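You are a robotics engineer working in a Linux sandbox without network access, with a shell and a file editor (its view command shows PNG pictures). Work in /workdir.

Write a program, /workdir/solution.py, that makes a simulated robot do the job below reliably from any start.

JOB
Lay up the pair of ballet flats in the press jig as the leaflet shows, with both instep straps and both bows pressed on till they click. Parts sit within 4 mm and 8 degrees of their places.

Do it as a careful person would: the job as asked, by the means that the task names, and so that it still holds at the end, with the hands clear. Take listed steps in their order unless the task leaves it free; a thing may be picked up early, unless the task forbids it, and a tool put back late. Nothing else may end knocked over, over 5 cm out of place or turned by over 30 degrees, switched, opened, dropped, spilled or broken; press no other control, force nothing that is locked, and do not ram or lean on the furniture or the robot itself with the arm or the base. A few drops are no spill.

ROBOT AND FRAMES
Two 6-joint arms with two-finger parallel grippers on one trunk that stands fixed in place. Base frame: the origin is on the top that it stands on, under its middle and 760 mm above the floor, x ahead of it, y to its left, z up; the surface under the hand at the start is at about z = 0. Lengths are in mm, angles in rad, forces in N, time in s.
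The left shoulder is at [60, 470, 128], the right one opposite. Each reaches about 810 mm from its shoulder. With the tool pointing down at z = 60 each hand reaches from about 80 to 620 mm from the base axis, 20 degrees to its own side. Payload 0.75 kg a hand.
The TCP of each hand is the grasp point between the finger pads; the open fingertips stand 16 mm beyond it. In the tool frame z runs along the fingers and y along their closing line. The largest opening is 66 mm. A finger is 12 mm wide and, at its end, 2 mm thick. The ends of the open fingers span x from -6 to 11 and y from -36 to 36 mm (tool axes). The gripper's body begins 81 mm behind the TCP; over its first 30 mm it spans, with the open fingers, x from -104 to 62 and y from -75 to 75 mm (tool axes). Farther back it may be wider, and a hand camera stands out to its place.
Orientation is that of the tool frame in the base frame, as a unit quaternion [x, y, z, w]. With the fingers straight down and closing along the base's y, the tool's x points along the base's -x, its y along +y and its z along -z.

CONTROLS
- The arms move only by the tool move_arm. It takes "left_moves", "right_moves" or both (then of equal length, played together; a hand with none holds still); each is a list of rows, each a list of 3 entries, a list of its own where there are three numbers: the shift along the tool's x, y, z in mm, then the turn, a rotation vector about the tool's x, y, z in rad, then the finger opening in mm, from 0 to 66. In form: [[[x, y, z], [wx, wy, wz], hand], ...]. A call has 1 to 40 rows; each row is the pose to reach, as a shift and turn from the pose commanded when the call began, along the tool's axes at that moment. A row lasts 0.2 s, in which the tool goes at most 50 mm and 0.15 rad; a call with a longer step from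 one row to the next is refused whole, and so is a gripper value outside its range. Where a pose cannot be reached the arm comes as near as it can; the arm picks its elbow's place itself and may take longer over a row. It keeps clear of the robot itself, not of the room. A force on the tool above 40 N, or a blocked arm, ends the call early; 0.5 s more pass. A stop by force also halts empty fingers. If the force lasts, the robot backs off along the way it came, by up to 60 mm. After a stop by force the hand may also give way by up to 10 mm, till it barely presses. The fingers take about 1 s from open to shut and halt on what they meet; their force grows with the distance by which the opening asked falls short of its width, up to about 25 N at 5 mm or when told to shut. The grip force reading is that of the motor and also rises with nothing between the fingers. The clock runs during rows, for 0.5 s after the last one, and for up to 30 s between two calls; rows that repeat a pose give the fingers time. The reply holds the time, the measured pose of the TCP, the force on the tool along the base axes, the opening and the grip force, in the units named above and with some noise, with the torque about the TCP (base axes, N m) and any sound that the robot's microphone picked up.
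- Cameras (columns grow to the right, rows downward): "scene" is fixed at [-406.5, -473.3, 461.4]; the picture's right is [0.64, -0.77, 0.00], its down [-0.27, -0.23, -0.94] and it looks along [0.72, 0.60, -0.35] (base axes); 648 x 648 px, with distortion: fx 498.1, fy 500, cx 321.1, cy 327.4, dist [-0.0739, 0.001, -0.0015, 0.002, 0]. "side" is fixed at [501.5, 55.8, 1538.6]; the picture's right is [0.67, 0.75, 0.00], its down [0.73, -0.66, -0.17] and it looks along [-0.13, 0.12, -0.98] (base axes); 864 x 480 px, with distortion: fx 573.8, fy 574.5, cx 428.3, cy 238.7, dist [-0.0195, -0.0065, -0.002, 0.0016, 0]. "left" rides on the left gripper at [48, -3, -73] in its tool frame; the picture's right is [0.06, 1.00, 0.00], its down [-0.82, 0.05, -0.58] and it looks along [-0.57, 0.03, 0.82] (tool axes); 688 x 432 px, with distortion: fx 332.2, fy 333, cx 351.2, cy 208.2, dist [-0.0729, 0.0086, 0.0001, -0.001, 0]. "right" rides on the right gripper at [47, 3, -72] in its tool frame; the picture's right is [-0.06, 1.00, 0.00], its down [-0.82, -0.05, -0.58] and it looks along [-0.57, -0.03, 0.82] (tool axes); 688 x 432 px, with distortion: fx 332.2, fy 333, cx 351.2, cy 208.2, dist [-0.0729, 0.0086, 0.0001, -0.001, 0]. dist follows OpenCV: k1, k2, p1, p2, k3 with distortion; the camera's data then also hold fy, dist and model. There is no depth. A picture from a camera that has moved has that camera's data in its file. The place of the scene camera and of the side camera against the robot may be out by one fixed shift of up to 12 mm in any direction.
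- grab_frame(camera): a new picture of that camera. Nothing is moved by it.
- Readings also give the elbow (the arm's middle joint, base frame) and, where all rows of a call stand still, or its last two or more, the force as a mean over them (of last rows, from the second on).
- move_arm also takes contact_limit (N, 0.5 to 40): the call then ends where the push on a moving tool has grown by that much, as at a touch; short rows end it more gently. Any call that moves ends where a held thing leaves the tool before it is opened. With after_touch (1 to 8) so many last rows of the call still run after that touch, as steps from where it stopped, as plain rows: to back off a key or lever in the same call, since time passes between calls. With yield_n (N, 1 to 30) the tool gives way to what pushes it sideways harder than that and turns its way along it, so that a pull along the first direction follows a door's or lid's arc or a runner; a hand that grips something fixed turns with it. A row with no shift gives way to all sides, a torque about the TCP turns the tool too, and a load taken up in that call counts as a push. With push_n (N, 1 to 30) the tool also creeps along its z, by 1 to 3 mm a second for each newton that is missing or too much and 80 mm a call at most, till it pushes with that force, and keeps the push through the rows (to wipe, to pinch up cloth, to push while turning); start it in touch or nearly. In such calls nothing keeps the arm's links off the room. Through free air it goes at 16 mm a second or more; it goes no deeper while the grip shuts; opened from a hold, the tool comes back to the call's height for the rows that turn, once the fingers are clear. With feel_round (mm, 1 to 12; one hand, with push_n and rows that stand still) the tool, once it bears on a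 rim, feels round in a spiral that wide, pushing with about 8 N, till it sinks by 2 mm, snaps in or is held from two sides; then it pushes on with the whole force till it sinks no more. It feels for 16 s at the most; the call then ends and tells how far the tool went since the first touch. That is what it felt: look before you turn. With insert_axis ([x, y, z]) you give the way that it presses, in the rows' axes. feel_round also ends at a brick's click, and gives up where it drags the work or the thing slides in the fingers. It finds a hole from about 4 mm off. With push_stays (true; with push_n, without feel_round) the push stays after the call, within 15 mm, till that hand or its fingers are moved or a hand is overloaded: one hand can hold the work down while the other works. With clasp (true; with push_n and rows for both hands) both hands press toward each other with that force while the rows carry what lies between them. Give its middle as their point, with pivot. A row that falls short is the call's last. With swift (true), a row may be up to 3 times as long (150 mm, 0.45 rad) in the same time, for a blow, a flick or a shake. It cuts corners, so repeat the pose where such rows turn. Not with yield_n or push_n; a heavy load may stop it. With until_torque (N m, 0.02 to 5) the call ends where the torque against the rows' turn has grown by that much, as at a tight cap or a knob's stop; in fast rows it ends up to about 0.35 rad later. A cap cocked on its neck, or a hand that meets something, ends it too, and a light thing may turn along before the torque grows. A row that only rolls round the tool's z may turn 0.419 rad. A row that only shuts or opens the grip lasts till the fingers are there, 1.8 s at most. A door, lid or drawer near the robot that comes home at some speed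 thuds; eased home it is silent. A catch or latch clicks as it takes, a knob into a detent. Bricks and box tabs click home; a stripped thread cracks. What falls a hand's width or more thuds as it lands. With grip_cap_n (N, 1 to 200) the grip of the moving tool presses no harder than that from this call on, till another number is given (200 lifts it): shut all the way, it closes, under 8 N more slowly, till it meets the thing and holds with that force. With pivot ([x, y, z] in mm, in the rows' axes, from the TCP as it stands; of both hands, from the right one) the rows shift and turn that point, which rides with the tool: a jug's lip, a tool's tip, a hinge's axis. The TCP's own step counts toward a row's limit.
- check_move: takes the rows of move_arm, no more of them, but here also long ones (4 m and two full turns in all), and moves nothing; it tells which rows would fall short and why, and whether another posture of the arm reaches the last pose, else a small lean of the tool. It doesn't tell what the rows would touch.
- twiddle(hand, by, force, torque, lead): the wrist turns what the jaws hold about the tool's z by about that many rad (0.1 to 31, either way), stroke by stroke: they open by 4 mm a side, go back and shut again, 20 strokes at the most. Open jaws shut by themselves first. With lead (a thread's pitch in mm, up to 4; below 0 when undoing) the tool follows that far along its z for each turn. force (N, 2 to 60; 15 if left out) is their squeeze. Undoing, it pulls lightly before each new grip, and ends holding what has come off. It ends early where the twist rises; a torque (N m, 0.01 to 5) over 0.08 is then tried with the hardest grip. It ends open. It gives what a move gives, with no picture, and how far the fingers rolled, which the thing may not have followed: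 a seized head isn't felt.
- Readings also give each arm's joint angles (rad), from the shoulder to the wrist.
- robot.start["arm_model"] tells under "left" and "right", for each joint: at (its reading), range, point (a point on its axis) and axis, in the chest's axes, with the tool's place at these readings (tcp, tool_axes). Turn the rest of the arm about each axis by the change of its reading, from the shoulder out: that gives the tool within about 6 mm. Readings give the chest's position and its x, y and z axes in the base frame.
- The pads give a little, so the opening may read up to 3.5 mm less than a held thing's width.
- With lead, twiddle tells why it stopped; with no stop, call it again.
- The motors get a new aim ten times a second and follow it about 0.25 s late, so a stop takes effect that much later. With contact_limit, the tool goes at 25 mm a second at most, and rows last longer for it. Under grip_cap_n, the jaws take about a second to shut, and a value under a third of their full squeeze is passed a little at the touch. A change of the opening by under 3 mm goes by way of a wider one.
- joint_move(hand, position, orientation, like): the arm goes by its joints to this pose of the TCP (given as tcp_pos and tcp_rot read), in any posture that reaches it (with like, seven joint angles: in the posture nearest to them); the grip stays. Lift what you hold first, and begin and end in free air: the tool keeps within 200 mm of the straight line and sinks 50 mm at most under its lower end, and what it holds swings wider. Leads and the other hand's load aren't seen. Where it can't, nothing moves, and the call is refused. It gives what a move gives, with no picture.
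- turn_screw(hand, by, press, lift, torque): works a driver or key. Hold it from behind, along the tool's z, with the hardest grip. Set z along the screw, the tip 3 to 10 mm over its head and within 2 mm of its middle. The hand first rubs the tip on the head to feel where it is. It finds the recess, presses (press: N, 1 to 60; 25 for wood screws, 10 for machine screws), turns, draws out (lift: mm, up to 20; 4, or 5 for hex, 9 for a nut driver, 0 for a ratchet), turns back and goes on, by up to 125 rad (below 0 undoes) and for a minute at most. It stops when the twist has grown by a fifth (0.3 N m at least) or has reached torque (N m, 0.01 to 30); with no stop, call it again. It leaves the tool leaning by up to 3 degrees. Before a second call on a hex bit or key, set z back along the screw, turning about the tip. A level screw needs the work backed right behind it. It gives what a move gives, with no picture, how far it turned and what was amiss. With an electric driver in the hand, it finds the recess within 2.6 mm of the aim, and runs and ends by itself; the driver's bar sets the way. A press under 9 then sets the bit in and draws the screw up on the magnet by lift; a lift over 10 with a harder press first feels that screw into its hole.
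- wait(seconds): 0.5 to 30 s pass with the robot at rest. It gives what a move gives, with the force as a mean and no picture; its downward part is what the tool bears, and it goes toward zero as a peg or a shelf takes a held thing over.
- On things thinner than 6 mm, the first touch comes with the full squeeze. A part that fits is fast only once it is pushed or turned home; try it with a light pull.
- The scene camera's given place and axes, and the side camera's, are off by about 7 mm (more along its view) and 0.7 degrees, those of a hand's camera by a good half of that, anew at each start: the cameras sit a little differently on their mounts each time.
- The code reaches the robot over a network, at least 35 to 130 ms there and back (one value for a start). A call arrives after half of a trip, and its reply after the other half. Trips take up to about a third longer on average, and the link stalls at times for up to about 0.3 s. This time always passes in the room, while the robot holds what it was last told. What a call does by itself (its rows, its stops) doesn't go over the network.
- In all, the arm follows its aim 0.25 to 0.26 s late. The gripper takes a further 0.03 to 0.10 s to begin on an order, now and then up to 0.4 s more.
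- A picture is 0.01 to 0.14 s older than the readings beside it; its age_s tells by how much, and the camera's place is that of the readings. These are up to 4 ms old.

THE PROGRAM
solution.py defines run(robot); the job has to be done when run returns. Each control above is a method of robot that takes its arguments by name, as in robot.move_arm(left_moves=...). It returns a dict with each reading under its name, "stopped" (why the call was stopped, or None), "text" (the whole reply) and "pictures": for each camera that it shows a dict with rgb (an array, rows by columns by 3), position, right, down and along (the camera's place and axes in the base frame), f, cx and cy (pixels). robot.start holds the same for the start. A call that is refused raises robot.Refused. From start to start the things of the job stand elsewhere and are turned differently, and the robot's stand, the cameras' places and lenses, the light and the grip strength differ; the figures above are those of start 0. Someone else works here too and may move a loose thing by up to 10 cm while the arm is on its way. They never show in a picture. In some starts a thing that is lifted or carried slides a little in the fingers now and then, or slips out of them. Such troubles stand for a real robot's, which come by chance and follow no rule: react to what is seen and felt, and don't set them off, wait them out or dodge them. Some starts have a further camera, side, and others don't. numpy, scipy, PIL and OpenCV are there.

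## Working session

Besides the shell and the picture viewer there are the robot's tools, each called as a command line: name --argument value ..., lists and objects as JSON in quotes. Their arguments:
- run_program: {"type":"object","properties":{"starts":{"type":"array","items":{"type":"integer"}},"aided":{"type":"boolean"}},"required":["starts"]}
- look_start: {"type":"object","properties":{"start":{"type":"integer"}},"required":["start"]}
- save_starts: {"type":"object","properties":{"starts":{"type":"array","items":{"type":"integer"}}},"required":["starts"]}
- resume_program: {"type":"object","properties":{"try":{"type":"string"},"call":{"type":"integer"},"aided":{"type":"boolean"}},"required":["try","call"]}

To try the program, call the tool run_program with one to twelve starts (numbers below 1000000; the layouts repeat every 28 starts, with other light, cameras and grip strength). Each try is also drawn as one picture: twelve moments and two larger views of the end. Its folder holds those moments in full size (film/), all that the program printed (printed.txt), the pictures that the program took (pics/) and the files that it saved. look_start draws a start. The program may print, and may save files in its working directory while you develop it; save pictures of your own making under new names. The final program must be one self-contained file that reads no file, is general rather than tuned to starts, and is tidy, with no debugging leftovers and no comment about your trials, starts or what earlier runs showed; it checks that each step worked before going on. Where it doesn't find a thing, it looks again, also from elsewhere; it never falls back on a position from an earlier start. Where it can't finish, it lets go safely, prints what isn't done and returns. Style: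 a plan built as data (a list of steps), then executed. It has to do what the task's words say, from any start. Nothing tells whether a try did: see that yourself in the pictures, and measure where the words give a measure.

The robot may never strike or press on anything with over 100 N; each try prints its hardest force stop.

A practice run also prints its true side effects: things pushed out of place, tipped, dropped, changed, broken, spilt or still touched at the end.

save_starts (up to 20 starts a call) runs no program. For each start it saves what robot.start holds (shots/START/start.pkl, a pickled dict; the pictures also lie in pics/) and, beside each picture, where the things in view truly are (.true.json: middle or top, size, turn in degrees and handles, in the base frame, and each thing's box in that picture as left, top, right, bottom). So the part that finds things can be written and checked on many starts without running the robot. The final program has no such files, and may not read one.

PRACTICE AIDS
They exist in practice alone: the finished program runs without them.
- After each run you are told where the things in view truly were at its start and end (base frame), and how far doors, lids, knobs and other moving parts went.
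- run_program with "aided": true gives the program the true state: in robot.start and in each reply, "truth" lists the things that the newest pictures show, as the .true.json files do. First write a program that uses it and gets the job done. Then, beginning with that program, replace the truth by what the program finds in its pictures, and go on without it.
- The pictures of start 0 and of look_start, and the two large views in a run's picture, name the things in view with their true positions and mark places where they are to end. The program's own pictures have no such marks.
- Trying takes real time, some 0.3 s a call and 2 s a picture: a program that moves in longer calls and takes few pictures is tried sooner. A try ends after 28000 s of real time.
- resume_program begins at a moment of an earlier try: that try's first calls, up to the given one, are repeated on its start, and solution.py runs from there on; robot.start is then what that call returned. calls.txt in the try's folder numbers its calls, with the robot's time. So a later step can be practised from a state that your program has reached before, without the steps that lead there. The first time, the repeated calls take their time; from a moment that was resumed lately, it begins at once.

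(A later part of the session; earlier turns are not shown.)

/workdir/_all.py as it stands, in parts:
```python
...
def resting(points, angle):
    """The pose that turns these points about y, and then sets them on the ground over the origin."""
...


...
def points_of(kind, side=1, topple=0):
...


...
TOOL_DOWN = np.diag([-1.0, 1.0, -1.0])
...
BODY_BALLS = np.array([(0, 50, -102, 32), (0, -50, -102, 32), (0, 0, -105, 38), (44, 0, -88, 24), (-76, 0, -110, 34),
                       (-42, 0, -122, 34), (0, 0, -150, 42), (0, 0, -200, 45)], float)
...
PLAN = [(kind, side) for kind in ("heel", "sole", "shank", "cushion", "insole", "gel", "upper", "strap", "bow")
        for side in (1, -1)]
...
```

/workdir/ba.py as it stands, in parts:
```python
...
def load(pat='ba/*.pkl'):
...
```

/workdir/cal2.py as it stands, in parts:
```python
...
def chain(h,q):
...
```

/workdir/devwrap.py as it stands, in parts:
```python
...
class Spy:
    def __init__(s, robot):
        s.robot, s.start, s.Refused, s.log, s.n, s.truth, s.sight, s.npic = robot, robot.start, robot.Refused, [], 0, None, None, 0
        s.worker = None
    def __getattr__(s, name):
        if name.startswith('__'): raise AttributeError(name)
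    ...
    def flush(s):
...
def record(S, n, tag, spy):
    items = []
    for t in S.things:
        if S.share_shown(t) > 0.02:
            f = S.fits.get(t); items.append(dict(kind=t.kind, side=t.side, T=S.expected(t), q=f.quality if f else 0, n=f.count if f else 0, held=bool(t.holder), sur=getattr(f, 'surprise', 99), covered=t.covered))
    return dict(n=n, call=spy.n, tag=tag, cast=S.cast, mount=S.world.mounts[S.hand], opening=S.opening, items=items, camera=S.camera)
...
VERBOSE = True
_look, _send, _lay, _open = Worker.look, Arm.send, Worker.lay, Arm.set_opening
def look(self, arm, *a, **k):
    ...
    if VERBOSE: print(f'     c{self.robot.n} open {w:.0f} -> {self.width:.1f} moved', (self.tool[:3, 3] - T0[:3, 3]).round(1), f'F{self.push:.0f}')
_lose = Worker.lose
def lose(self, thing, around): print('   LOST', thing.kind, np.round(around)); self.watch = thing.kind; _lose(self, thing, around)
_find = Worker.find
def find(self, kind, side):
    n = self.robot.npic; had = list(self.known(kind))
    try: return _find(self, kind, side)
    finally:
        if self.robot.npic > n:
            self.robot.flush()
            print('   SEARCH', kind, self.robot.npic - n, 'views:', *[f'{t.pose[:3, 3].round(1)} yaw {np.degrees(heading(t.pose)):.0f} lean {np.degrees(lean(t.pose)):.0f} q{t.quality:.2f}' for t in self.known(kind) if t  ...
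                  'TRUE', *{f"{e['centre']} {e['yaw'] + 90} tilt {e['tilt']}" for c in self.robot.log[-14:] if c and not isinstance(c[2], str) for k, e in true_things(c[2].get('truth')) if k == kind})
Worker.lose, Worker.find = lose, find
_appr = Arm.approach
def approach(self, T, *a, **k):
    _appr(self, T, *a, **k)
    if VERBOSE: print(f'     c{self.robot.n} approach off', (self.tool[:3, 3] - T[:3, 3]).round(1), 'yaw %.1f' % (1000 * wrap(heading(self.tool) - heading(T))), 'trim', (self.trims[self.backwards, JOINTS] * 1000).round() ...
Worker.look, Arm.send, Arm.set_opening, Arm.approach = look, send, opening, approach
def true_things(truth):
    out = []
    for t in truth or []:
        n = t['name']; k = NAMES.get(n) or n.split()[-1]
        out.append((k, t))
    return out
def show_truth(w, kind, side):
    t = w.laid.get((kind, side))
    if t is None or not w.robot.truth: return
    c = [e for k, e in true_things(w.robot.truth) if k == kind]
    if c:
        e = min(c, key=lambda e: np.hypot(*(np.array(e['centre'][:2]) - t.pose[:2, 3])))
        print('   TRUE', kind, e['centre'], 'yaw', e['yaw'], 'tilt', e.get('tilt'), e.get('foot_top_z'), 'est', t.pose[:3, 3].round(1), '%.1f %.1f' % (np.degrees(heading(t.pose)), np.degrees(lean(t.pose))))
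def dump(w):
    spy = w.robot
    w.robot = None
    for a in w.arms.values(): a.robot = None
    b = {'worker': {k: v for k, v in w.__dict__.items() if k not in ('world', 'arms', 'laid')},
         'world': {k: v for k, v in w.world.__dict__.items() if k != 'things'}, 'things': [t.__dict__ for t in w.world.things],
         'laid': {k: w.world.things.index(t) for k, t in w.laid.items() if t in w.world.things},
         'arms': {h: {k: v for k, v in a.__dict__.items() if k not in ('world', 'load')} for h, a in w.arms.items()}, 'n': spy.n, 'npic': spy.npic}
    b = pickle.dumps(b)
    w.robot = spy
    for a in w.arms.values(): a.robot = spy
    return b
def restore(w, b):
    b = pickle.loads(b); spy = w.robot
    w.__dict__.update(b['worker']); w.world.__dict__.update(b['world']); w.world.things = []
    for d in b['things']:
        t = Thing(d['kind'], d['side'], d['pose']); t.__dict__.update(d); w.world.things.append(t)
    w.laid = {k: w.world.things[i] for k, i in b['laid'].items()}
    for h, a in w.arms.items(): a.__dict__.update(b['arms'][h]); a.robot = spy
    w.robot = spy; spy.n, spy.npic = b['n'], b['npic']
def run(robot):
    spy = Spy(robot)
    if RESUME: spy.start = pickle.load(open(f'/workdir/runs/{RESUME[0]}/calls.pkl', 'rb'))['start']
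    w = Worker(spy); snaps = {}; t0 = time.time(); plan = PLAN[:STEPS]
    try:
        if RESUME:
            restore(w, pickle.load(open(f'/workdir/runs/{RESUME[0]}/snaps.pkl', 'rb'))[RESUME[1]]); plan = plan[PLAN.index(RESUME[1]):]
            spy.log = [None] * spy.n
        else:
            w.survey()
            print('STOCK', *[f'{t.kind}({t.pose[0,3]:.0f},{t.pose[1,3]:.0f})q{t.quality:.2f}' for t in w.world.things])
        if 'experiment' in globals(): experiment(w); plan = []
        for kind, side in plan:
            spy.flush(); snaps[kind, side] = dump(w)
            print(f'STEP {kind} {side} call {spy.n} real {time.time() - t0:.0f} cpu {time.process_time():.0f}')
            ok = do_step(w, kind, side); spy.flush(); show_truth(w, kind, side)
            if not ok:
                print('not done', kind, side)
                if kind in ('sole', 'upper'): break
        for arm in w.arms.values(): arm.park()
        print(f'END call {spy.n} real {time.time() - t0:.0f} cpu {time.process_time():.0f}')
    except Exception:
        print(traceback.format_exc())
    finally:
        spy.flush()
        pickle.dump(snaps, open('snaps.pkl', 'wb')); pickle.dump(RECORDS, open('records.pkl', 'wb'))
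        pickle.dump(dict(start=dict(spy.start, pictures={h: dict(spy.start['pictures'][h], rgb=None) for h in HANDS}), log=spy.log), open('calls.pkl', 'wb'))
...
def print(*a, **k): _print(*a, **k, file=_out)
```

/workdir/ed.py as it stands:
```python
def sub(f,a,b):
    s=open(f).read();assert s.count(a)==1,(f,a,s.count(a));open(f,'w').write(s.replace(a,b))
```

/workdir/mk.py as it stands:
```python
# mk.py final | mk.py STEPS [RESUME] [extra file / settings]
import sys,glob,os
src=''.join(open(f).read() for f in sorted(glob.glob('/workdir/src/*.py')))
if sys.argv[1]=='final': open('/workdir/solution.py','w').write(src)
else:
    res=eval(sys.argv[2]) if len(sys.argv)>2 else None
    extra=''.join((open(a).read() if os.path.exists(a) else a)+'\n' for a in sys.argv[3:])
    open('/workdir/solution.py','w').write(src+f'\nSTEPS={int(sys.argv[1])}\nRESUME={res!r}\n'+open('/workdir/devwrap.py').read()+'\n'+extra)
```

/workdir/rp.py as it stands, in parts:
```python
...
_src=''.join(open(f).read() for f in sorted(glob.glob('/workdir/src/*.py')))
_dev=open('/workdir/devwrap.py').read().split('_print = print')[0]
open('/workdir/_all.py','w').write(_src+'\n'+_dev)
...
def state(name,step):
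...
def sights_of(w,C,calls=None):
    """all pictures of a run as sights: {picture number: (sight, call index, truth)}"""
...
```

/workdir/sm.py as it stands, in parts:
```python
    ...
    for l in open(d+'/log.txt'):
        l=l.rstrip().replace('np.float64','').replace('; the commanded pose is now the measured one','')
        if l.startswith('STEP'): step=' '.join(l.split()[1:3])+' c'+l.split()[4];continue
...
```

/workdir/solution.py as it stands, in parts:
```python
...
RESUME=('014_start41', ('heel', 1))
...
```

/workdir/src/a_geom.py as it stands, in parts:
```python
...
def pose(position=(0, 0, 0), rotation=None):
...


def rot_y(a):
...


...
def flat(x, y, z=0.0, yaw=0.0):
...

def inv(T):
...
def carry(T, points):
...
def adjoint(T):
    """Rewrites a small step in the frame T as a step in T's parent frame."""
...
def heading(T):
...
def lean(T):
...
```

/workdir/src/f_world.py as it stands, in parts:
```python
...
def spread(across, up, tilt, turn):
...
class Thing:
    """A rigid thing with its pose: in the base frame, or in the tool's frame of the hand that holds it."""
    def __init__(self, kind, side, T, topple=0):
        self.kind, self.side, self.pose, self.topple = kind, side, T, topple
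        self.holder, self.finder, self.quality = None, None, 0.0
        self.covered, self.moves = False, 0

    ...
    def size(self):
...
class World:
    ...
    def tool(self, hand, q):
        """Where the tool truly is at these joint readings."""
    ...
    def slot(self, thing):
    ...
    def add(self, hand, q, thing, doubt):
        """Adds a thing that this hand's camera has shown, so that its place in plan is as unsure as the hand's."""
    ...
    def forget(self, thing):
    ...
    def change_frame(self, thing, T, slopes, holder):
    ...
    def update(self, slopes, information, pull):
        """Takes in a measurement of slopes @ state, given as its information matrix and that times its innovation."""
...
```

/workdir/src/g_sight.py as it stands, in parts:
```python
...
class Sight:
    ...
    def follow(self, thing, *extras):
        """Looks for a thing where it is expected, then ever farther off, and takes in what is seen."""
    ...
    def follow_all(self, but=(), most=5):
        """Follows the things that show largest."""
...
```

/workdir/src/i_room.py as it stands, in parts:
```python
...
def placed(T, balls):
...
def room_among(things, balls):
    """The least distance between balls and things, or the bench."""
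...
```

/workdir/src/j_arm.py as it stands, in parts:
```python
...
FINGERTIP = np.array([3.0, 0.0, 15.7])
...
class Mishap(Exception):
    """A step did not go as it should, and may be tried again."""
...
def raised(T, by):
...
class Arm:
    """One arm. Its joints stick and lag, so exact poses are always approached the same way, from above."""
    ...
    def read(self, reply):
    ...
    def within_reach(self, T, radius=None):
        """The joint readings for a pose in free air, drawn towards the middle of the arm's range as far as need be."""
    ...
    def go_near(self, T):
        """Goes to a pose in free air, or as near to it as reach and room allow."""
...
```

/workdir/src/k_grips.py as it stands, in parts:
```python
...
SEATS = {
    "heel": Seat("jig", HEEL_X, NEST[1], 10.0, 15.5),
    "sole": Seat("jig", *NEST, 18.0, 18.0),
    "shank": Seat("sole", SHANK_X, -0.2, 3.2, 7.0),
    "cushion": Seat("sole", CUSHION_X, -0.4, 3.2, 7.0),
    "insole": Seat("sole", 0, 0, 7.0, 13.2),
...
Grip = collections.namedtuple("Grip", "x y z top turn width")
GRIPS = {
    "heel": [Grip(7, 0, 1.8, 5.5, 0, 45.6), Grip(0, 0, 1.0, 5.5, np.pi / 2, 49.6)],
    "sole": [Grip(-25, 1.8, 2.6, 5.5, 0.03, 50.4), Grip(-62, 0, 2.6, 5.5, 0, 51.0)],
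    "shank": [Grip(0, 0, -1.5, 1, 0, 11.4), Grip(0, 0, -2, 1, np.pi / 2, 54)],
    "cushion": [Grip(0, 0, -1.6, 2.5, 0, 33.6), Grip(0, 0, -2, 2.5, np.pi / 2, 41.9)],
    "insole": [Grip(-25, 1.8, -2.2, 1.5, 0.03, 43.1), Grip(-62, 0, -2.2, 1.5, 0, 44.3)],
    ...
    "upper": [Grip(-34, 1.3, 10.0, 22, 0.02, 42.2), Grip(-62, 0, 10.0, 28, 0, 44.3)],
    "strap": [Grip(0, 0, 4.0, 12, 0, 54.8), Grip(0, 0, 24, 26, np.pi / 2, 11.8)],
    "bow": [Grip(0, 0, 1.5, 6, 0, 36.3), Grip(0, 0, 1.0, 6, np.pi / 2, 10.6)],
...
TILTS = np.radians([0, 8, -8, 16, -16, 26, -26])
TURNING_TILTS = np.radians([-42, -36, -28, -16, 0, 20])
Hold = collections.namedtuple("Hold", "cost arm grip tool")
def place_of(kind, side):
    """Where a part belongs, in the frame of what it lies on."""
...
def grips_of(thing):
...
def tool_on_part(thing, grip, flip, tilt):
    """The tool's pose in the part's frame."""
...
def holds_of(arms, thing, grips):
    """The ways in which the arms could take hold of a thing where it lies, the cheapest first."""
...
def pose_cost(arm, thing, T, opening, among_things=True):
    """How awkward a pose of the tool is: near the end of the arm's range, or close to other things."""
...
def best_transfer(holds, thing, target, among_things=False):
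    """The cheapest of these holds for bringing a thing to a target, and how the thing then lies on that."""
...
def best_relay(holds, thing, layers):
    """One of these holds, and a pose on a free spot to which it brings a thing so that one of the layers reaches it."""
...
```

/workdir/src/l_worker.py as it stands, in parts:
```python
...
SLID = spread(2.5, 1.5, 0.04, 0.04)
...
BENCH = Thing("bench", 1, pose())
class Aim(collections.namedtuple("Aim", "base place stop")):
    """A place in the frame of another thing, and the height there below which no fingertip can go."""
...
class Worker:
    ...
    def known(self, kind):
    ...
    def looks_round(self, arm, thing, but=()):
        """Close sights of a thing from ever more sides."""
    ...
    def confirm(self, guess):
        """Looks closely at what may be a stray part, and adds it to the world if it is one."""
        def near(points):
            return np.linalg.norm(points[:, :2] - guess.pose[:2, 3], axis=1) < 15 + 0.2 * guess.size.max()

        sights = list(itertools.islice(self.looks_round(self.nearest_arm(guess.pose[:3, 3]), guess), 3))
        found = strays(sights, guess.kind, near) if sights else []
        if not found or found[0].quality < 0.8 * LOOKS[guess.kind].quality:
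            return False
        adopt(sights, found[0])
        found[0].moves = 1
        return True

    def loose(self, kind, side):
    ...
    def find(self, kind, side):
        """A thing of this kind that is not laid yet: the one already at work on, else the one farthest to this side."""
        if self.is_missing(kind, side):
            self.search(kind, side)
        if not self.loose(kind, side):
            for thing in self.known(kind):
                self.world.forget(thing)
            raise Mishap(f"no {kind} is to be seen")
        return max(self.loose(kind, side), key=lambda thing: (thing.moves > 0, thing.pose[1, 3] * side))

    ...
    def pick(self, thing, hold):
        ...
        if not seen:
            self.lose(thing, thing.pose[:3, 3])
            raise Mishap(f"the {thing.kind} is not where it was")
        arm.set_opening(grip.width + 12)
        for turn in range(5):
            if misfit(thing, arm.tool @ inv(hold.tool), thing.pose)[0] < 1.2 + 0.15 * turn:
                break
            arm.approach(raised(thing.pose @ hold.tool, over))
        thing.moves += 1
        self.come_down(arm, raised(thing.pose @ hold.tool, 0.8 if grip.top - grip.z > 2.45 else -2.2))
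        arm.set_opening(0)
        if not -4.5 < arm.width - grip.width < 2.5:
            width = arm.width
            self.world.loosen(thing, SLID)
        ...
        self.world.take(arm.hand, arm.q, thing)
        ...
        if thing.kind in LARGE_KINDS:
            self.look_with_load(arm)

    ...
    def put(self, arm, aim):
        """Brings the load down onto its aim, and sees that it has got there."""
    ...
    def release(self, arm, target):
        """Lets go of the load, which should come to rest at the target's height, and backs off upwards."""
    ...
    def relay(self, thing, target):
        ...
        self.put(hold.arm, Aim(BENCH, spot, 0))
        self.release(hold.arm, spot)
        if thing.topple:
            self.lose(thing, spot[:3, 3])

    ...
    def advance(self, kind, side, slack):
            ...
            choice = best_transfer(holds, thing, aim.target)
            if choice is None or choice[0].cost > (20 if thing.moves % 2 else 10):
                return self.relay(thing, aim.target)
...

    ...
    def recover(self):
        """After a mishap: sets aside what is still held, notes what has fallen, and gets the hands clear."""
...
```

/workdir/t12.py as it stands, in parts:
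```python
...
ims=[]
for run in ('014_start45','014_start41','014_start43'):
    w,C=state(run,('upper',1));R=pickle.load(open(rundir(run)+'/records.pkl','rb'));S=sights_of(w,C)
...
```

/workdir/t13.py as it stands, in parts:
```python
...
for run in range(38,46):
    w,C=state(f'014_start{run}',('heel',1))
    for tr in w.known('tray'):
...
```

```bash
cd /workdir; python3 - <<'E'
from ed import sub
f='src/l_worker.py'
sub('src/f_world.py',"self.covered, self.moves = False, 0","self.covered, self.handled, self.relayed = False, False, False")
sub(f,"found[0].moves = 1","found[0].handled = True")
sub(f,"(thing.moves > 0, thing","(thing.handled, thing")
sub(f,"        thing.moves += 1\n","        thing.handled, thing.relayed = True, False\n")
sub(f,"(20 if thing.moves % 2 else 10)","(20 if thing.relayed else 10)")
sub(f,"        self.release(hold.arm, spot)\n        if thing.topple","        self.release(hold.arm, spot)\n        thing.relayed = True\n        if thing.topple")
sub('src/k_grips.py',"Grip(0, 0, 24, 26, np.pi / 2, 11.8)","Grip(0, 0, 22, 27, np.pi / 2, 11.8)")
f='devwrap.py'
s=open(f).read();a=s.index('_lose = Worker.lose');b=s.index('_appr = Arm.approach')
s=s[:a]+'''_lose = Worker.lose
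def lose(self, thing, around): print('   LOST', thing.kind, np.round(around)); _lose(self, thing, around)
def tell(t): return f'{t.kind}{t.side:+d} top{t.topple} {carry(t.pose, (0, 0, t.size[2] / 2)).round(1)} yaw {np.degrees(heading(t.pose)):.0f} lean {np.degrees(lean(t.pose)):.0f} q{t.quality:.2f}'
def truth_near(w, kind, p):
    c = [e for k, e in true_things(w.robot.truth) if k == kind]
    if not c or p is None: return ''
    e = min(c, key=lambda e: np.hypot(*(np.array(e['centre'][:2]) - p[:2])))
    return f"TRUE {e['centre']} {e['yaw'] + 90} tilt {e['tilt']}"
_search = Worker.search
def search(self, kind, side):
    n = self.robot.npic; had = list(self.known(kind)); t0 = time.process_time()
    try: return _search(self, kind, side)
    finally:
        self.robot.flush(); new = [t for t in self.known(kind) if t not in had]
        print('   SEARCH', kind, self.robot.npic - n, f'views cpu {time.process_time() - t0:.0f}:', *map(tell, new), truth_near(self, kind, new[0].pose[:3, 3] if new else self.lost.get(kind)))
_strays = strays
def strays(sights, kind, within):
    out = _strays(sights, kind, within)
    if out: print('     strays', len(sights), *[tell(t) + ';' for t in out[:4]])
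    return out
_relay = Worker.relay
def relay(self, thing, target): print('   RELAY', tell(thing)); _relay(self, thing, target)
_pick = Worker.pick
def pick(self, thing, hold):
    print('     hold', hold.arm.hand, f'cost {hold.cost:.1f}', np.round(hold.grip, 1), 'lean %.0f' % np.degrees(np.pi - lean(thing.pose @ hold.tool)))
    w = self; d = w.robot.dice; hold.arm.doom = None
    if d.random() < (DROPS.get(thing.kind, 0) if isinstance(DROPS, dict) else DROPS) and getattr(w.robot, 'dropped', {}).get(w.robot.step, 0) < DROPS_A_STEP: hold.arm.doom = d.choice(DROP_AT)
    _pick(self, thing, hold)
Worker.lose, Worker.search, Worker.relay, Worker.pick = lose, search, relay, pick
DROPS, DROPS_A_STEP, DROP_AT = 0, 1, ['lift', 'lift', 'way', 'way', 'over']
def drop(arm, how):
    d = arm.robot.dice; arm.doom = None
    arm.robot.dropped = dict(getattr(arm.robot, 'dropped', {})); arm.robot.dropped[arm.robot.step] = arm.robot.dropped.get(arm.robot.step, 0) + 1
    T = arm.tool @ pose(FINGERTIP) @ pose(rotation=rot_y(d.normal() * (0.25 if arm.load.size[0] < 100 else 0.06))) @ pose(-FINGERTIP)
    q = arm.within_reach(T)
    if q is not None: _send(arm, q)
    print('   DROP', arm.load.kind, how, carry(arm.tool, FINGERTIP).round())
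    _open(arm, arm.width + 6); _open(arm, 0)
    raise Mishap('dropped on purpose')
_rise, _travel, _line_up = Arm.rise, Arm.travel, Worker.line_up
def rise(self, by):
    _rise(self, by)
    if self.load and getattr(self, 'doom', None) == 'lift': drop(self, 'lift')
def travel(self, goal):
    if self.load and getattr(self, 'doom', None) == 'way':
        T0, T1 = self.tool, self.world.tool(self.hand, goal); u = self.robot.dice.uniform(0.2, 1)
        T = self.world.tool(self.hand, self.q + u * (goal - self.q)); self.doom = None
        self.go_near(raised(T, max(0, 85 - T[2, 3]))); drop(self, 'way')
    _travel(self, goal)
def line_up(self, arm, aim, from_afar):
    _line_up(self, arm, aim, from_afar)
    if getattr(arm, 'doom', None) == 'over': drop(arm, 'over')
Arm.rise, Arm.travel, Worker.line_up = rise, travel, line_up
'''+s[b:]
s=s.replace("_look, _send, _lay, _open = Worker.look, Arm.send, Worker.lay, Arm.set_opening","_look, _send, _open = Worker.look, Arm.send, Arm.set_opening")
s=s.replace("        s.worker = None\n","        s.worker, s.step = None, None\n        s.dice = np.random.default_rng(int(abs(robot.start['left_tcp_pos'][0] * 1000 + robot.start['right_tcp_pos'][1] * 10)) + globals().get('SEED', 0))\n")
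s=s.replace("            spy.flush(); snaps[kind, side] = dump(w)\n","            spy.flush(); snaps[kind, side] = dump(w); spy.step = kind, side\n")
s=s.replace("                if kind in ('sole', 'upper'): break\n","                break\n")
s=s.replace("if k not in ('world', 'load')}","if k not in ('world', 'load', 'hold')}")
s=s.replace("items.append(dict(kind=t.kind, side=t.side,","items.append(dict(kind=t.kind, side=t.side, topple=t.topple,")
s=s.replace("    for h, a in w.arms.items(): a.__dict__.update(b['arms'][h]); a.robot = spy","    for h, a in w.arms.items(): a.__dict__.update(b['arms'][h]); a.robot = spy\n    if not hasattr(w, 'v2'):\n        for t in w.world.things:\n            if t.kind == 'tray' and t.pose[1, 3] < 0 and abs(heading(t.pose)) < 1.5:\n                _, sl = w.world.slot(t), np.zeros((6, len(w.world.covariance))); sl[:, w.world.slot(t)] = adjoint(flat(0, 0, 0, np.pi)); w.world.change_frame(t, t.pose @ flat(0, 0, 0, np.pi), sl, None)")
s=s.replace("    w = Worker(spy); snaps = {}","    w = Worker(spy); w.v2 = True; snaps = {}").replace("        if RESUME:\n            restore","        if RESUME:\n            del w.v2; restore")
open(f,'w').write(s)
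E
cat > t14.py <<'E'
from rp import *
# planning of every first move on the stored surveys, and the stray strap of start 45
for run in range(38,46):
    w,C=state(f'014_start{run}',('heel',1));jig=w.known('jig')[0];arms=list(w.arms.values());out=[];t0=time.time()
    for kind,side in PLAN:
        T=jig.pose;chain=[];k=kind
        while k!='jig': chain.insert(0,k);k=SEATS[k].base
        for k in chain: T=T@place_of(k,side)
        th=[t for t in w.loose(kind,side)];th=max(th,key=lambda t:t.pose[1,3]*side)
        c=best_transfer(holds_of(arms,th,GRIPS[kind][:1]),th,T)
        if c is None or c[0].cost>10:
            t1=time.time();tool=tool_on_part(th,GRIPS[kind][0],0,0)
            layers=sorted(arms,key=lambda arm:pose_cost(arm,th,T@tool,0,False));layers=layers[:1]+[a for a in layers[1:] if pose_cost(a,th,T@tool,0,False)<5]
            h,spot=best_relay(holds_of(arms,th,grips_of(th)),th,layers);out.append(f'{kind}:R({c and round(c[0].cost)},{h.cost:.0f},{h.grip.turn:.0f},{spot[:2,3].round()},{time.time()-t1:.1f}s)')
        else: out.append(f'{c[0].cost:.1f}')
    print(run,*out,'%.1fs'%(time.time()-t0))
w,C=state('014_start45',('strap',1));S=sights_of(w,C,[120,121,124])
w.world.forget(w.find('strap',1))
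for n in S:
    t0=time.time();S[n].follow_all();strays([S[n]],'strap',on_work_area);print(time.time()-t0)
E
python3 t14.py
```

```text
38 2.6 0.0 0.2 0.0 0.0 0.1 0.0 0.2 0.1 0.0 1.0 0.0 0.0 0.0 0.0 0.0 0.0 0.8 0.5s
39 0.0 0.1 0.0 0.5 0.0 0.7 0.0 2.3 0.0 0.5 0.2 0.1 0.0 1.2 1.4 1.2 0.0 3.3 0.5s
40 3.6 0.0 0.0 1.0 0.0 0.1 0.0 0.0 0.0 0.0 1.0 0.0 0.0 0.0 0.0 0.7 4.8 0.0 0.4s
41 0.5 0.4 0.0 0.5 0.0 0.7 0.0 2.4 0.0 0.5 0.3 0.2 0.0 0.5 0.0 1.3 0.0 3.3 0.5s
42 2.4 heel:R(None,4,2,[ 250. -600.],0.4s) 0.0 0.0 0.0 1.0 0.0 0.0 0.0 0.0 0.3 0.0 0.0 0.0 0.0 1.3 0.0 0.0 0.8s
43 0.2 0.2 0.0 0.7 0.0 0.9 0.0 2.6 0.0 0.7 0.2 0.2 0.0 0.7 0.0 2.2 0.0 3.4 0.5s
44 0.0 0.0 0.0 0.0 0.0 5.4 0.1 0.2 0.3 0.3 2.6 0.0 0.0 0.0 0.0 0.8 0.0 0.0 0.4s
45 0.3 0.0 0.0 0.0 0.0 1.0 0.0 0.0 0.0 0.0 0.2 0.0 1.4 0.0 strap:R(None,2,2,[390. 540.],0.4s) 1.2 0.0 0.0 0.8s
     strays 1 strap+1 top1 [268.3 554.    5.5] yaw 92 lean 1 q0.78; strap+1 top2 [263.3 558.5   7.4] yaw -80 lean 16 q0.41;
0.20512914657592773
     strays 1 strap+1 top0 [271.2 560.7  15.2] yaw 69 lean 4 q0.54; strap+1 top2 [284.8 589.7  16.8] yaw 4 lean 0 q0.00;
0.18542742729187012
     strays 1 strap+1 top1 [267.9 553.2   6.5] yaw 93 lean 2 q0.87; strap+1 top0 [272.8 552.8   8.2] yaw 87 lean 21 q0.69; strap+1 top2 [266.3 545.5   5. ] yaw -88 lean 8 q0.40;
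0.23526525497436523
```

```bash
cd /workdir; cat > x2.py <<'E'
_ways = ways_to_lie
WRONG = [False]
def ways_to_lie(thing, hold):
    if not WRONG[0]: return _ways(thing, hold)
    lie = resting(thing.points, np.pi / 2)
    return [(0, lie)] if room_among([], placed(lie @ hold.tool, BODY_BALLS)) > 2.5 else [(99, np.eye(4))]
def topple(w, thing):
    arms = list(w.arms.values()); WRONG[0] = True
    thing.topple = thing.topple or 4
    hold, spot = best_relay(holds_of(arms, thing, grips_of(thing)), thing, arms); WRONG[0] = False
    w.pick(thing, hold); w.put(hold.arm, Aim(BENCH, spot, 0)); w.release(hold.arm, spot)
    k = (thing.topple + 1) % 4
    own = spot @ resting(points_of(thing.kind), thing.topple * np.pi / 2)
    new = Thing(thing.kind, 1, own @ inv(resting(points_of(thing.kind), k * np.pi / 2)), k); new.handled = True
    w.world.forget(thing); w.world.add(hold.arm.hand, hold.arm.q, new, spread(2, 1, 0.1, 0.05))
    for sight in itertools.islice(w.looks_round(hold.arm, new, [new]), 4):
        sight.follow(new, SLID); w.robot.flush(); print('   TOPPLED', tell(new), truth_near(w, new.kind, new.pose[:3, 3]))
    return new
def experiment(w):
    for kind, turns in (('bow', 2), ('strap', 1), ('heel', 1)):
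        print('STEP', kind, 1, 'call', w.robot.n)
        try:
            thing = w.find(kind, 1)
            for _ in range(turns): thing = topple(w, thing)
            w.lose(thing, thing.pose[:3, 3])
            for _ in range(4):
                thing = w.find(kind, 1)
                if not thing.topple: break
                w.relay(thing, flat(320, 150, 30))
        except Mishap as m:
            print('MISHAP', m); w.recover()
E
python3 mk.py 18 "('014_start41',('heel',1))" x2.py
```

```text
(no output)
```

resume_program --try "014_start41" --call 49 --aided true

```text
start 41: the program ran to its end; ended at 76 s after 28 calls; force stops 0; side effects: none; picture: runs/018_start41/film.png
truly, at the start (base frame, mm): low heel middle [61.0, 305.0, 7.0], turned 164.0 degrees; left cup sole middle [305.0, 350.0, 7.0], turned -93.0 degrees; steel shank middle [361.0, 538.0, 17.0], turned -88.0 degrees; forefoot cushion middle [288.0, 535.0, 17.0], turned -88.0 degrees; left insole middle [299.0, 455.0, 17.0], turned -88.0 degrees; gel heel pad middle [226.0, 533.0, 18.0], turned -88.0 degrees; left pink upper middle [114.0, 155.0, 22.0], turned -24.0 degrees; low heel middle [452.0, -75.0, 7.0], turned 155.0 degrees; right cup sole middle [345.0, -173.0, 7.0], turned -94.0 degrees; steel shank middle [254.0, -350.0, 17.0], turned -91.0 degrees; forefoot cushion middle [327.0, -351.0, 17.0], turned -91.0 degrees; right insole middle [311.0, -271.0, 17.0], turned -91.0 degrees; gel heel pad middle [389.0, -352.0, 18.0], turned -91.0 degrees; right pink upper middle [287.0, -80.0, 22.0], turned -90.0 degrees; instep strap middle [358.0, 257.0, 15.0], turned 116.0 degrees; white bow middle [488.0, 528.0, 5.0], turned -73.0 degrees
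truly, at the end (base frame, mm): low heel middle [61.0, 305.0, 7.0], turned 164.0 degrees; left cup sole middle [305.0, 350.0, 7.0], turned -93.0 degrees; steel shank middle [361.0, 538.0, 17.0], turned -88.0 degrees; forefoot cushion middle [288.0, 535.0, 17.0], turned -88.0 degrees; left insole middle [299.0, 455.0, 17.0], turned -88.0 degrees; gel heel pad middle [226.0, 533.0, 18.0], turned -88.0 degrees; left pink upper middle [114.0, 155.0, 22.0], turned -24.0 degrees; low heel middle [452.0, -75.0, 7.0], turned 155.0 degrees; right cup sole middle [345.0, -173.0, 7.0], turned -94.0 degrees; steel shank middle [254.0, -350.0, 17.0], turned -91.0 degrees; forefoot cushion middle [327.0, -351.0, 17.0], turned -91.0 degrees; right insole middle [311.0, -271.0, 17.0], turned -91.0 degrees; gel heel pad middle [389.0, -352.0, 18.0], turned -91.0 degrees; right pink upper middle [287.0, -80.0, 22.0], turned -90.0 degrees; instep strap middle [358.0, 257.0, 15.0], turned 116.0 degrees; white bow middle [233.0, 263.0, 5.0], turned -90.0 degrees
```

```bash
cd /workdir; grep -v "^     c" runs/018*/log.txt | cut -c1-250 | sed -e 's/look_with_load/lwl/; s/np.float64//g'
```

```text
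STEP bow 1 call 49
     hold left cost 99.0 [-0.   0.   0.2  4.4  0.  36.3] lean 0
   pic21 c52 pick<pick bow:0.75/119/1/1
   pic22 c56 pick<pick bow:0.76/149/0/0
   pic23 c64 lwl<bring_near sole:0.82/57/2/2 jig:0.70/105/4/4 strap:0.95/115/1/1 bow*:0.83/129/1/1
   pic24 c68 lwl<line_up sole:0.83/72/0/0 strap:0.91/167/0/0 bow*:0.82/133/0/0
   pic25 c73 lwl<put sole:0.94/57/1/1 strap:0.91/185/0/0 bow*:0.76/130/0/0
Traceback (most recent call last):
  File "solution.py", line 2273, in run
    if 'experiment' in globals(): experiment(w); plan = []
                                  ~~~~~~~~~~^^^
  File "solution.py", line 2316, in experiment
    for _ in range(turns): thing = topple(w, thing)
                                   ~~~~~~^^^^^^^^^^
  File "solution.py", line 2308, in topple
    for sight in itertools.islice(w.looks_round(hold.arm, new, [new]), 4):
                 ~~~~~~~~~~~~~~~~^^^^^^^^^^^^^^^^^^^^^^^^^^^^^^^^^^^^^^^^
  File "solution.py", line 1801, in looks_round
    first = np.sign(wrap(heading(arm.tool @ TOOL_DOWN) - bearing)) or 1
                                 ~~~~~~~~~^~~~~~~~~~~
ValueError: matmul: Input operand 1 has a mismatch in its core dimension 0, with gufunc signature (n?,k),(k,m?)->(n?,m?) (size 3 is different from 4)
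```

```bash
cd /workdir; python3 - <<'E'
from ed import sub
sub('src/l_worker.py',"heading(arm.tool @ TOOL_DOWN) - bearing","heading(arm.tool) + np.pi - bearing")
sub('src/k_grips.py',"[-42, -36, -28, -16, 0, 20]","[-42, -36, -28, -16, 0, 20, 50]")
E
python3 mk.py 18 "('014_start41',('heel',1))" x2.py
```

```text
(no output)
```

resume_program --try "014_start41" --call 49 --aided true

```text
start 41: the program ran to its end; ended at 343 s after 266 calls; force stops 3, the hardest at 54 N; side effects: none; picture: runs/019_start41/film.png
truly, at the start (base frame, mm): low heel middle [61.0, 305.0, 7.0], turned 164.0 degrees; left cup sole middle [305.0, 350.0, 7.0], turned -93.0 degrees; steel shank middle [361.0, 538.0, 17.0], turned -88.0 degrees; forefoot cushion middle [288.0, 535.0, 17.0], turned -88.0 degrees; left insole middle [299.0, 455.0, 17.0], turned -88.0 degrees; gel heel pad middle [226.0, 533.0, 18.0], turned -88.0 degrees; left pink upper middle [114.0, 155.0, 22.0], turned -24.0 degrees; low heel middle [452.0, -75.0, 7.0], turned 155.0 degrees; right cup sole middle [345.0, -173.0, 7.0], turned -94.0 degrees; steel shank middle [254.0, -350.0, 17.0], turned -91.0 degrees; forefoot cushion middle [327.0, -351.0, 17.0], turned -91.0 degrees; right insole middle [311.0, -271.0, 17.0], turned -91.0 degrees; gel heel pad middle [389.0, -352.0, 18.0], turned -91.0 degrees; right pink upper middle [287.0, -80.0, 22.0], turned -90.0 degrees; instep strap middle [358.0, 257.0, 15.0], turned 116.0 degrees; white bow middle [488.0, 528.0, 5.0], turned -73.0 degrees
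truly, at the end (base frame, mm): low heel middle [229.0, 263.0, 16.0], turned -88.0 degrees; left cup sole middle [305.0, 350.0, 7.0], turned -93.0 degrees; steel shank middle [361.0, 538.0, 17.0], turned -88.0 degrees; forefoot cushion middle [288.0, 535.0, 17.0], turned -88.0 degrees; left insole middle [299.0, 455.0, 17.0], turned -88.0 degrees; gel heel pad middle [226.0, 533.0, 18.0], turned -88.0 degrees; left pink upper middle [114.0, 155.0, 22.0], turned -24.0 degrees; low heel middle [452.0, -75.0, 7.0], turned 155.0 degrees; right cup sole middle [345.0, -173.0, 7.0], turned -94.0 degrees; steel shank middle [254.0, -350.0, 17.0], turned -91.0 degrees; forefoot cushion middle [327.0, -351.0, 17.0], turned -91.0 degrees; right insole middle [311.0, -271.0, 17.0], turned -91.0 degrees; gel heel pad middle [389.0, -352.0, 18.0], turned -91.0 degrees; right pink upper middle [287.0, -80.0, 22.0], turned -90.0 degrees; instep strap middle [233.0, 262.0, 6.0], turned -90.0 degrees; white bow middle [452.0, 605.0, 5.0], turned 91.0 degrees
```

```bash
cd /workdir; grep -v "^     c" runs/019*/log.txt | sed -e 's/look_with_load/lwl/; s/np.float64//g' | grep -v "lwl\|look_closely<" | cut -c1-290 
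```

```text
STEP bow 1 call 49
     hold left cost 99.0 [-0.   0.   0.2  4.4  0.  36.3] lean 0
   pic21 c52 pick<pick bow:0.74/119/1/1
   pic22 c56 pick<pick bow:0.73/159/1/1
   TOPPLED bow+1 top1 [230.  260.3   4.3] yaw 114 lean 91 q0.00 TRUE [232.0, 263.0, 5.0] 0.0 tilt 0
   TOPPLED bow+1 top1 [230.1 260.2   4.1] yaw 122 lean 91 q0.00 TRUE [232.0, 263.0, 5.0] 0.0 tilt 0
   TOPPLED bow+1 top1 [230.1 260.3   4.3] yaw 147 lean 91 q0.00 TRUE [232.0, 263.0, 5.0] 0.0 tilt 0
   TOPPLED bow+1 top1 [230.  260.3   4.3] yaw 160 lean 91 q0.00 TRUE [232.0, 263.0, 5.0] 0.0 tilt 0
     hold left cost 104.1 [-0.5  0.   5.   8.8  0.  36.3] lean 49
   pic30 c94 pick<pick sole:0.82/125/3/3 jig:0.90/176/2/2 tray:0.98/41/0/0 strap:0.84/125/0/0 insole:0.88/40/0/0 bow:0.80/147/2/2
   pic31 c98 pick<pick sole:0.84/108/3/3 jig:0.88/137/0/0 strap:0.85/129/1/1 tray:0.96/30/0/0 heel:0.49/19/0/0 bow:0.77/160/2/2
   TOPPLED bow+1 top2 [230.1 260.2   9. ] yaw 174 lean 93 q0.00 TRUE [232.0, 263.0, 9.0] 0.0 tilt 90
   TOPPLED bow+1 top2 [230.2 260.2   8.9] yaw -165 lean 92 q0.00 TRUE [232.0, 263.0, 9.0] 0.0 tilt 90
   TOPPLED bow+1 top2 [230.2 260.1   8.8] yaw -165 lean 92 q0.00 TRUE [232.0, 263.0, 9.0] 0.0 tilt 90
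   TOPPLED bow+1 top2 [230.2 260.1   8.8] yaw -167 lean 91 q0.00 TRUE [232.0, 263.0, 9.0] 0.0 tilt 90
   LOST bow [235. 260.   9.]
     strays 1 bow+1 top1 [231.2 259.2   8.9] yaw -1 lean 8 q0.81; bow+1 top2 [230.9 255.4  -1.3] yaw -19 lean 14 q0.64; bow+1 top0 [232.8 257.6   3.1] yaw 11 lean 6 q0.59;
   pic39 c129 search<search jig:0.64/197/1/1 upper:0.69/213/1/1 sole:0.87/125/1/1 insole:0.98/72/1/1 upper:0.76/85/0/0
     strays 3 bow+1 top1 [229.9 260.3   9.2] yaw -0 lean 2 q0.86; bow+1 top1 [229.7 261.    9. ] yaw -0 lean 2 q0.84; bow+1 top1 [229.1 259.3   9.6] yaw 180 lean 3 q0.78; bow+1 top0 [230.  262.1   9.5] yaw -1 lean 5 q0.59;
   SEARCH bow 4 views cpu 3: bow+1 top1 [230.1 259.9   8.8] yaw -0 lean 0 q0.86 TRUE [232.0, 263.0, 9.0] 0.0 tilt 90
   RELAY bow+1 top1 [230.1 259.9   8.8] yaw -0 lean 0 q0.86
     hold left cost 3.8 [-0.5  0.   4.6  8.8  0.  36.3] lean 36
   pic43 c137 pick<pick sole:0.97/54/0/0 bow:0.89/84/1/1
   pic44 c141 pick<pick sole:0.87/61/0/0 bow:0.86/102/0/0
   LOST bow [459. 600.   5.]
     strays 1 bow+1 top0 [453.6 600.4   4.6] yaw -6 lean 10 q0.85; bow+1 top2 [453.8 600.2   4.3] yaw -5 lean 10 q0.83; bow+1 top1 [452.7 601.7   5.8] yaw -2 lean 15 q0.77;
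   pic48 c170 search<search 
     strays 3 bow+1 top2 [453.2 600.7   2.5] yaw 174 lean 1 q0.77; bow+1 top0 [453.7 599.7   3.7] yaw -6 lean 2 q0.76; bow+1 top2 [452.9 600.2   2.5] yaw -6 lean 0 q0.76; bow+1 top0 [456.6 600.1   3.2] yaw 174 lean 3 q0.75;
   SEARCH bow 4 views cpu 4: bow+1 top2 [453.5 599.8   4.5] yaw 174 lean 0 q0.77 TRUE [454.0, 605.0, 5.0] -6.0 tilt 0
   RELAY bow+1 top2 [453.5 599.8   4.5] yaw 174 lean 0 q0.77
     hold left cost 31.1 [ 0.   0.   1.2  5.4  0.  36.3] lean 42
   pic52 c178 pick<pick shank:0.97/35/5/5 bow:0.76/98/6/6
   pic53 c182 pick<pick bow:0.85/147/1/1
   REFUSED 188 joint_move it found no way there; nothing moved
MISHAP a move was refused (it found no way there; nothing moved)
   LOST bow [450. 600.   0.]
STEP strap 1 call 201
     hold left cost 5.3 [ 0.   0.   1.8  6.   0.  54.8] lean 50
   pic54 c205 pick<pick sole:0.90/102/1/1 jig:0.73/195/2/2 upper:0.80/115/0/0 strap:0.92/201/1/1
   pic55 c209 pick<pick sole:0.88/104/1/1 upper:0.81/117/1/1 jig:0.72/201/2/2 upper:0.67/21/0/0 sole:0.00/0/0/0 strap:0.93/207/1/1
   TOPPLED strap+1 top1 [230.1 260.2   5.9] yaw 0 lean 3 q0.00 TRUE [232.0, 263.0, 6.0] 0.0 tilt 90
   TOPPLED strap+1 top1 [230.  260.2   6.1] yaw 0 lean 2 q0.00 TRUE [232.0, 263.0, 6.0] 0.0 tilt 90
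   TOPPLED strap+1 top1 [230.  259.9   5.7] yaw -0 lean 2 q0.00 TRUE [232.0, 263.0, 6.0] 0.0 tilt 90
   TOPPLED strap+1 top1 [230.  259.9   5.7] yaw -0 lean 1 q0.00 TRUE [232.0, 263.0, 6.0] 0.0 tilt 90
   LOST strap [230. 260.  -0.]
     strays 1 strap+1 top2 [241.2 267.9  16.8] yaw -130 lean 0 q0.00;
   pic63 c238 search<search jig:0.64/201/1/1 upper:0.71/193/0/0 sole:0.86/127/0/0 sole:0.67/102/1/1 upper:0.81/88/0/0
     strays 1 strap+1 top1 [215.6 249.   10.4] yaw -102 lean 0 q0.69; strap+1 top0 [244.7 265.2  18.2] yaw 0 lean 17 q0.44; strap+1 top2 [255.9 284.2  16.8] yaw 161 lean 0 q0.00;
   pic64 c240 search<search jig:0.67/182/2/2 sole:0.79/76/3/3 insole:0.92/24/1/1 heel:0.98/37/0/0
     strays 3 strap+1 top1 [229.9 259.6   5.7] yaw -0 lean 2 q0.82; strap+1 top1 [229.9 260.1   5.7] yaw 0 lean 1 q0.82; strap+1 top1 [229.9 260.3   5.8] yaw 0 lean 2 q0.82; strap+1 top0 [227.2 261.4  10.6] yaw -2 lean 27 q0.49;
   SEARCH strap 5 views cpu 2: strap+1 top1 [229.8 259.7   5.9] yaw -0 lean 0 q0.82 TRUE [232.0, 263.0, 6.0] 0.0 tilt 90
   RELAY strap+1 top1 [229.8 259.7   5.9] yaw -0 lean 0 q0.82
     hold left cost 3.8 [-8.8  0.   1.7  5.9  0.  54.8] lean 36
   pic68 c248 pick<pick strap:0.75/207/1/5
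   pic69 c252 pick<pick strap:0.79/245/3/3
   REFUSED 258 joint_move it found no way there; nothing moved
MISHAP a move was refused (it found no way there; nothing moved)
   LOST strap [230. 260.   0.]
STEP heel 1 call 269
     hold left cost 99.7 [ 7.   0.   0.1  3.7  0.  45.6] lean 0
   pic70 c272 pick<pick upper:0.74/202/1/1 heel:0.93/142/1/1
   pic71 c276 pick<pick upper:0.70/113/2/2 heel:0.94/206/1/1
   !! 294 joint_move ['stopped (left hand): the force on the tool passed its limit at 47 N (the readings are from after the stop); the commanded pose is now the measured one']
MISHAP a move was stopped (stopped (left hand): the force on the tool passed its limit at 47 N (the readings are from after the stop); the commanded pose is now the measured one)
   !! 302 joint_move ['stopped (left hand): the force on the tool passed its limit at 45 N (the readings are from after the stop); the commanded pose is now the measured one']
   !! 310 joint_move ['stopped (left hand): the force on the tool passed its limit at 54 N (the readings are from after the stop); the commanded pose is now the measured one']
   LOST heel [240. 259.  27.]
END call 315 real 280 cpu 19
```

```bash
cd /workdir; ls; wc -l src/*; ls runs | tail -8
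```

```text
_all.py
a.txt
a1.txt
a2.txt
an1.py
an2.py
ba
ba.py
ba_out.pkl
bench.py
bv.py
cal.py
cal2.py
cal27.pkl
cal3.py
collect.py
devlib.py
devwrap.py
dv.py
e.py
ed.py
exp1.py
exp2.py
exp_common.py
f1.py
f2.py
fing.py
fit1.pkl
fit2.pkl
fitdev.py
kin0.py
lagd.py
lg.sh
lib.py
mk.py
old
ortho.py
ov.py
p.prof
parts_new.py
parts_t.py
pics
plot.py
pm.py
raw.py
rect.py
rp.py
runs
sheet.py
shots
sm.py
solution.py
src
start0
stats.pkl
t.py
t1.py
t10.py
t11.py
t12.py
t13.py
t14.py
t2.py
t3.py
t4.py
t5.py
t6.py
t7.py
t8.py
t9.py
v
x1.py
x2.py
    84 src/a_geom.py
    29 src/b_colours.py
    96 src/c_mesh.py
   140 src/c_parts.py
    63 src/d_kinematics.py
   275 src/e_picture.py
   168 src/f_world.py
   118 src/g_sight.py
   273 src/h_finding.py
    85 src/i_room.py
   189 src/j_arm.py
   156 src/k_grips.py
   392 src/l_worker.py
    30 src/z_plan.py
  2098 total
014_start43
014_start44
014_start45
015_start41
016_start41
017_start41
018_start41
019_start41
```

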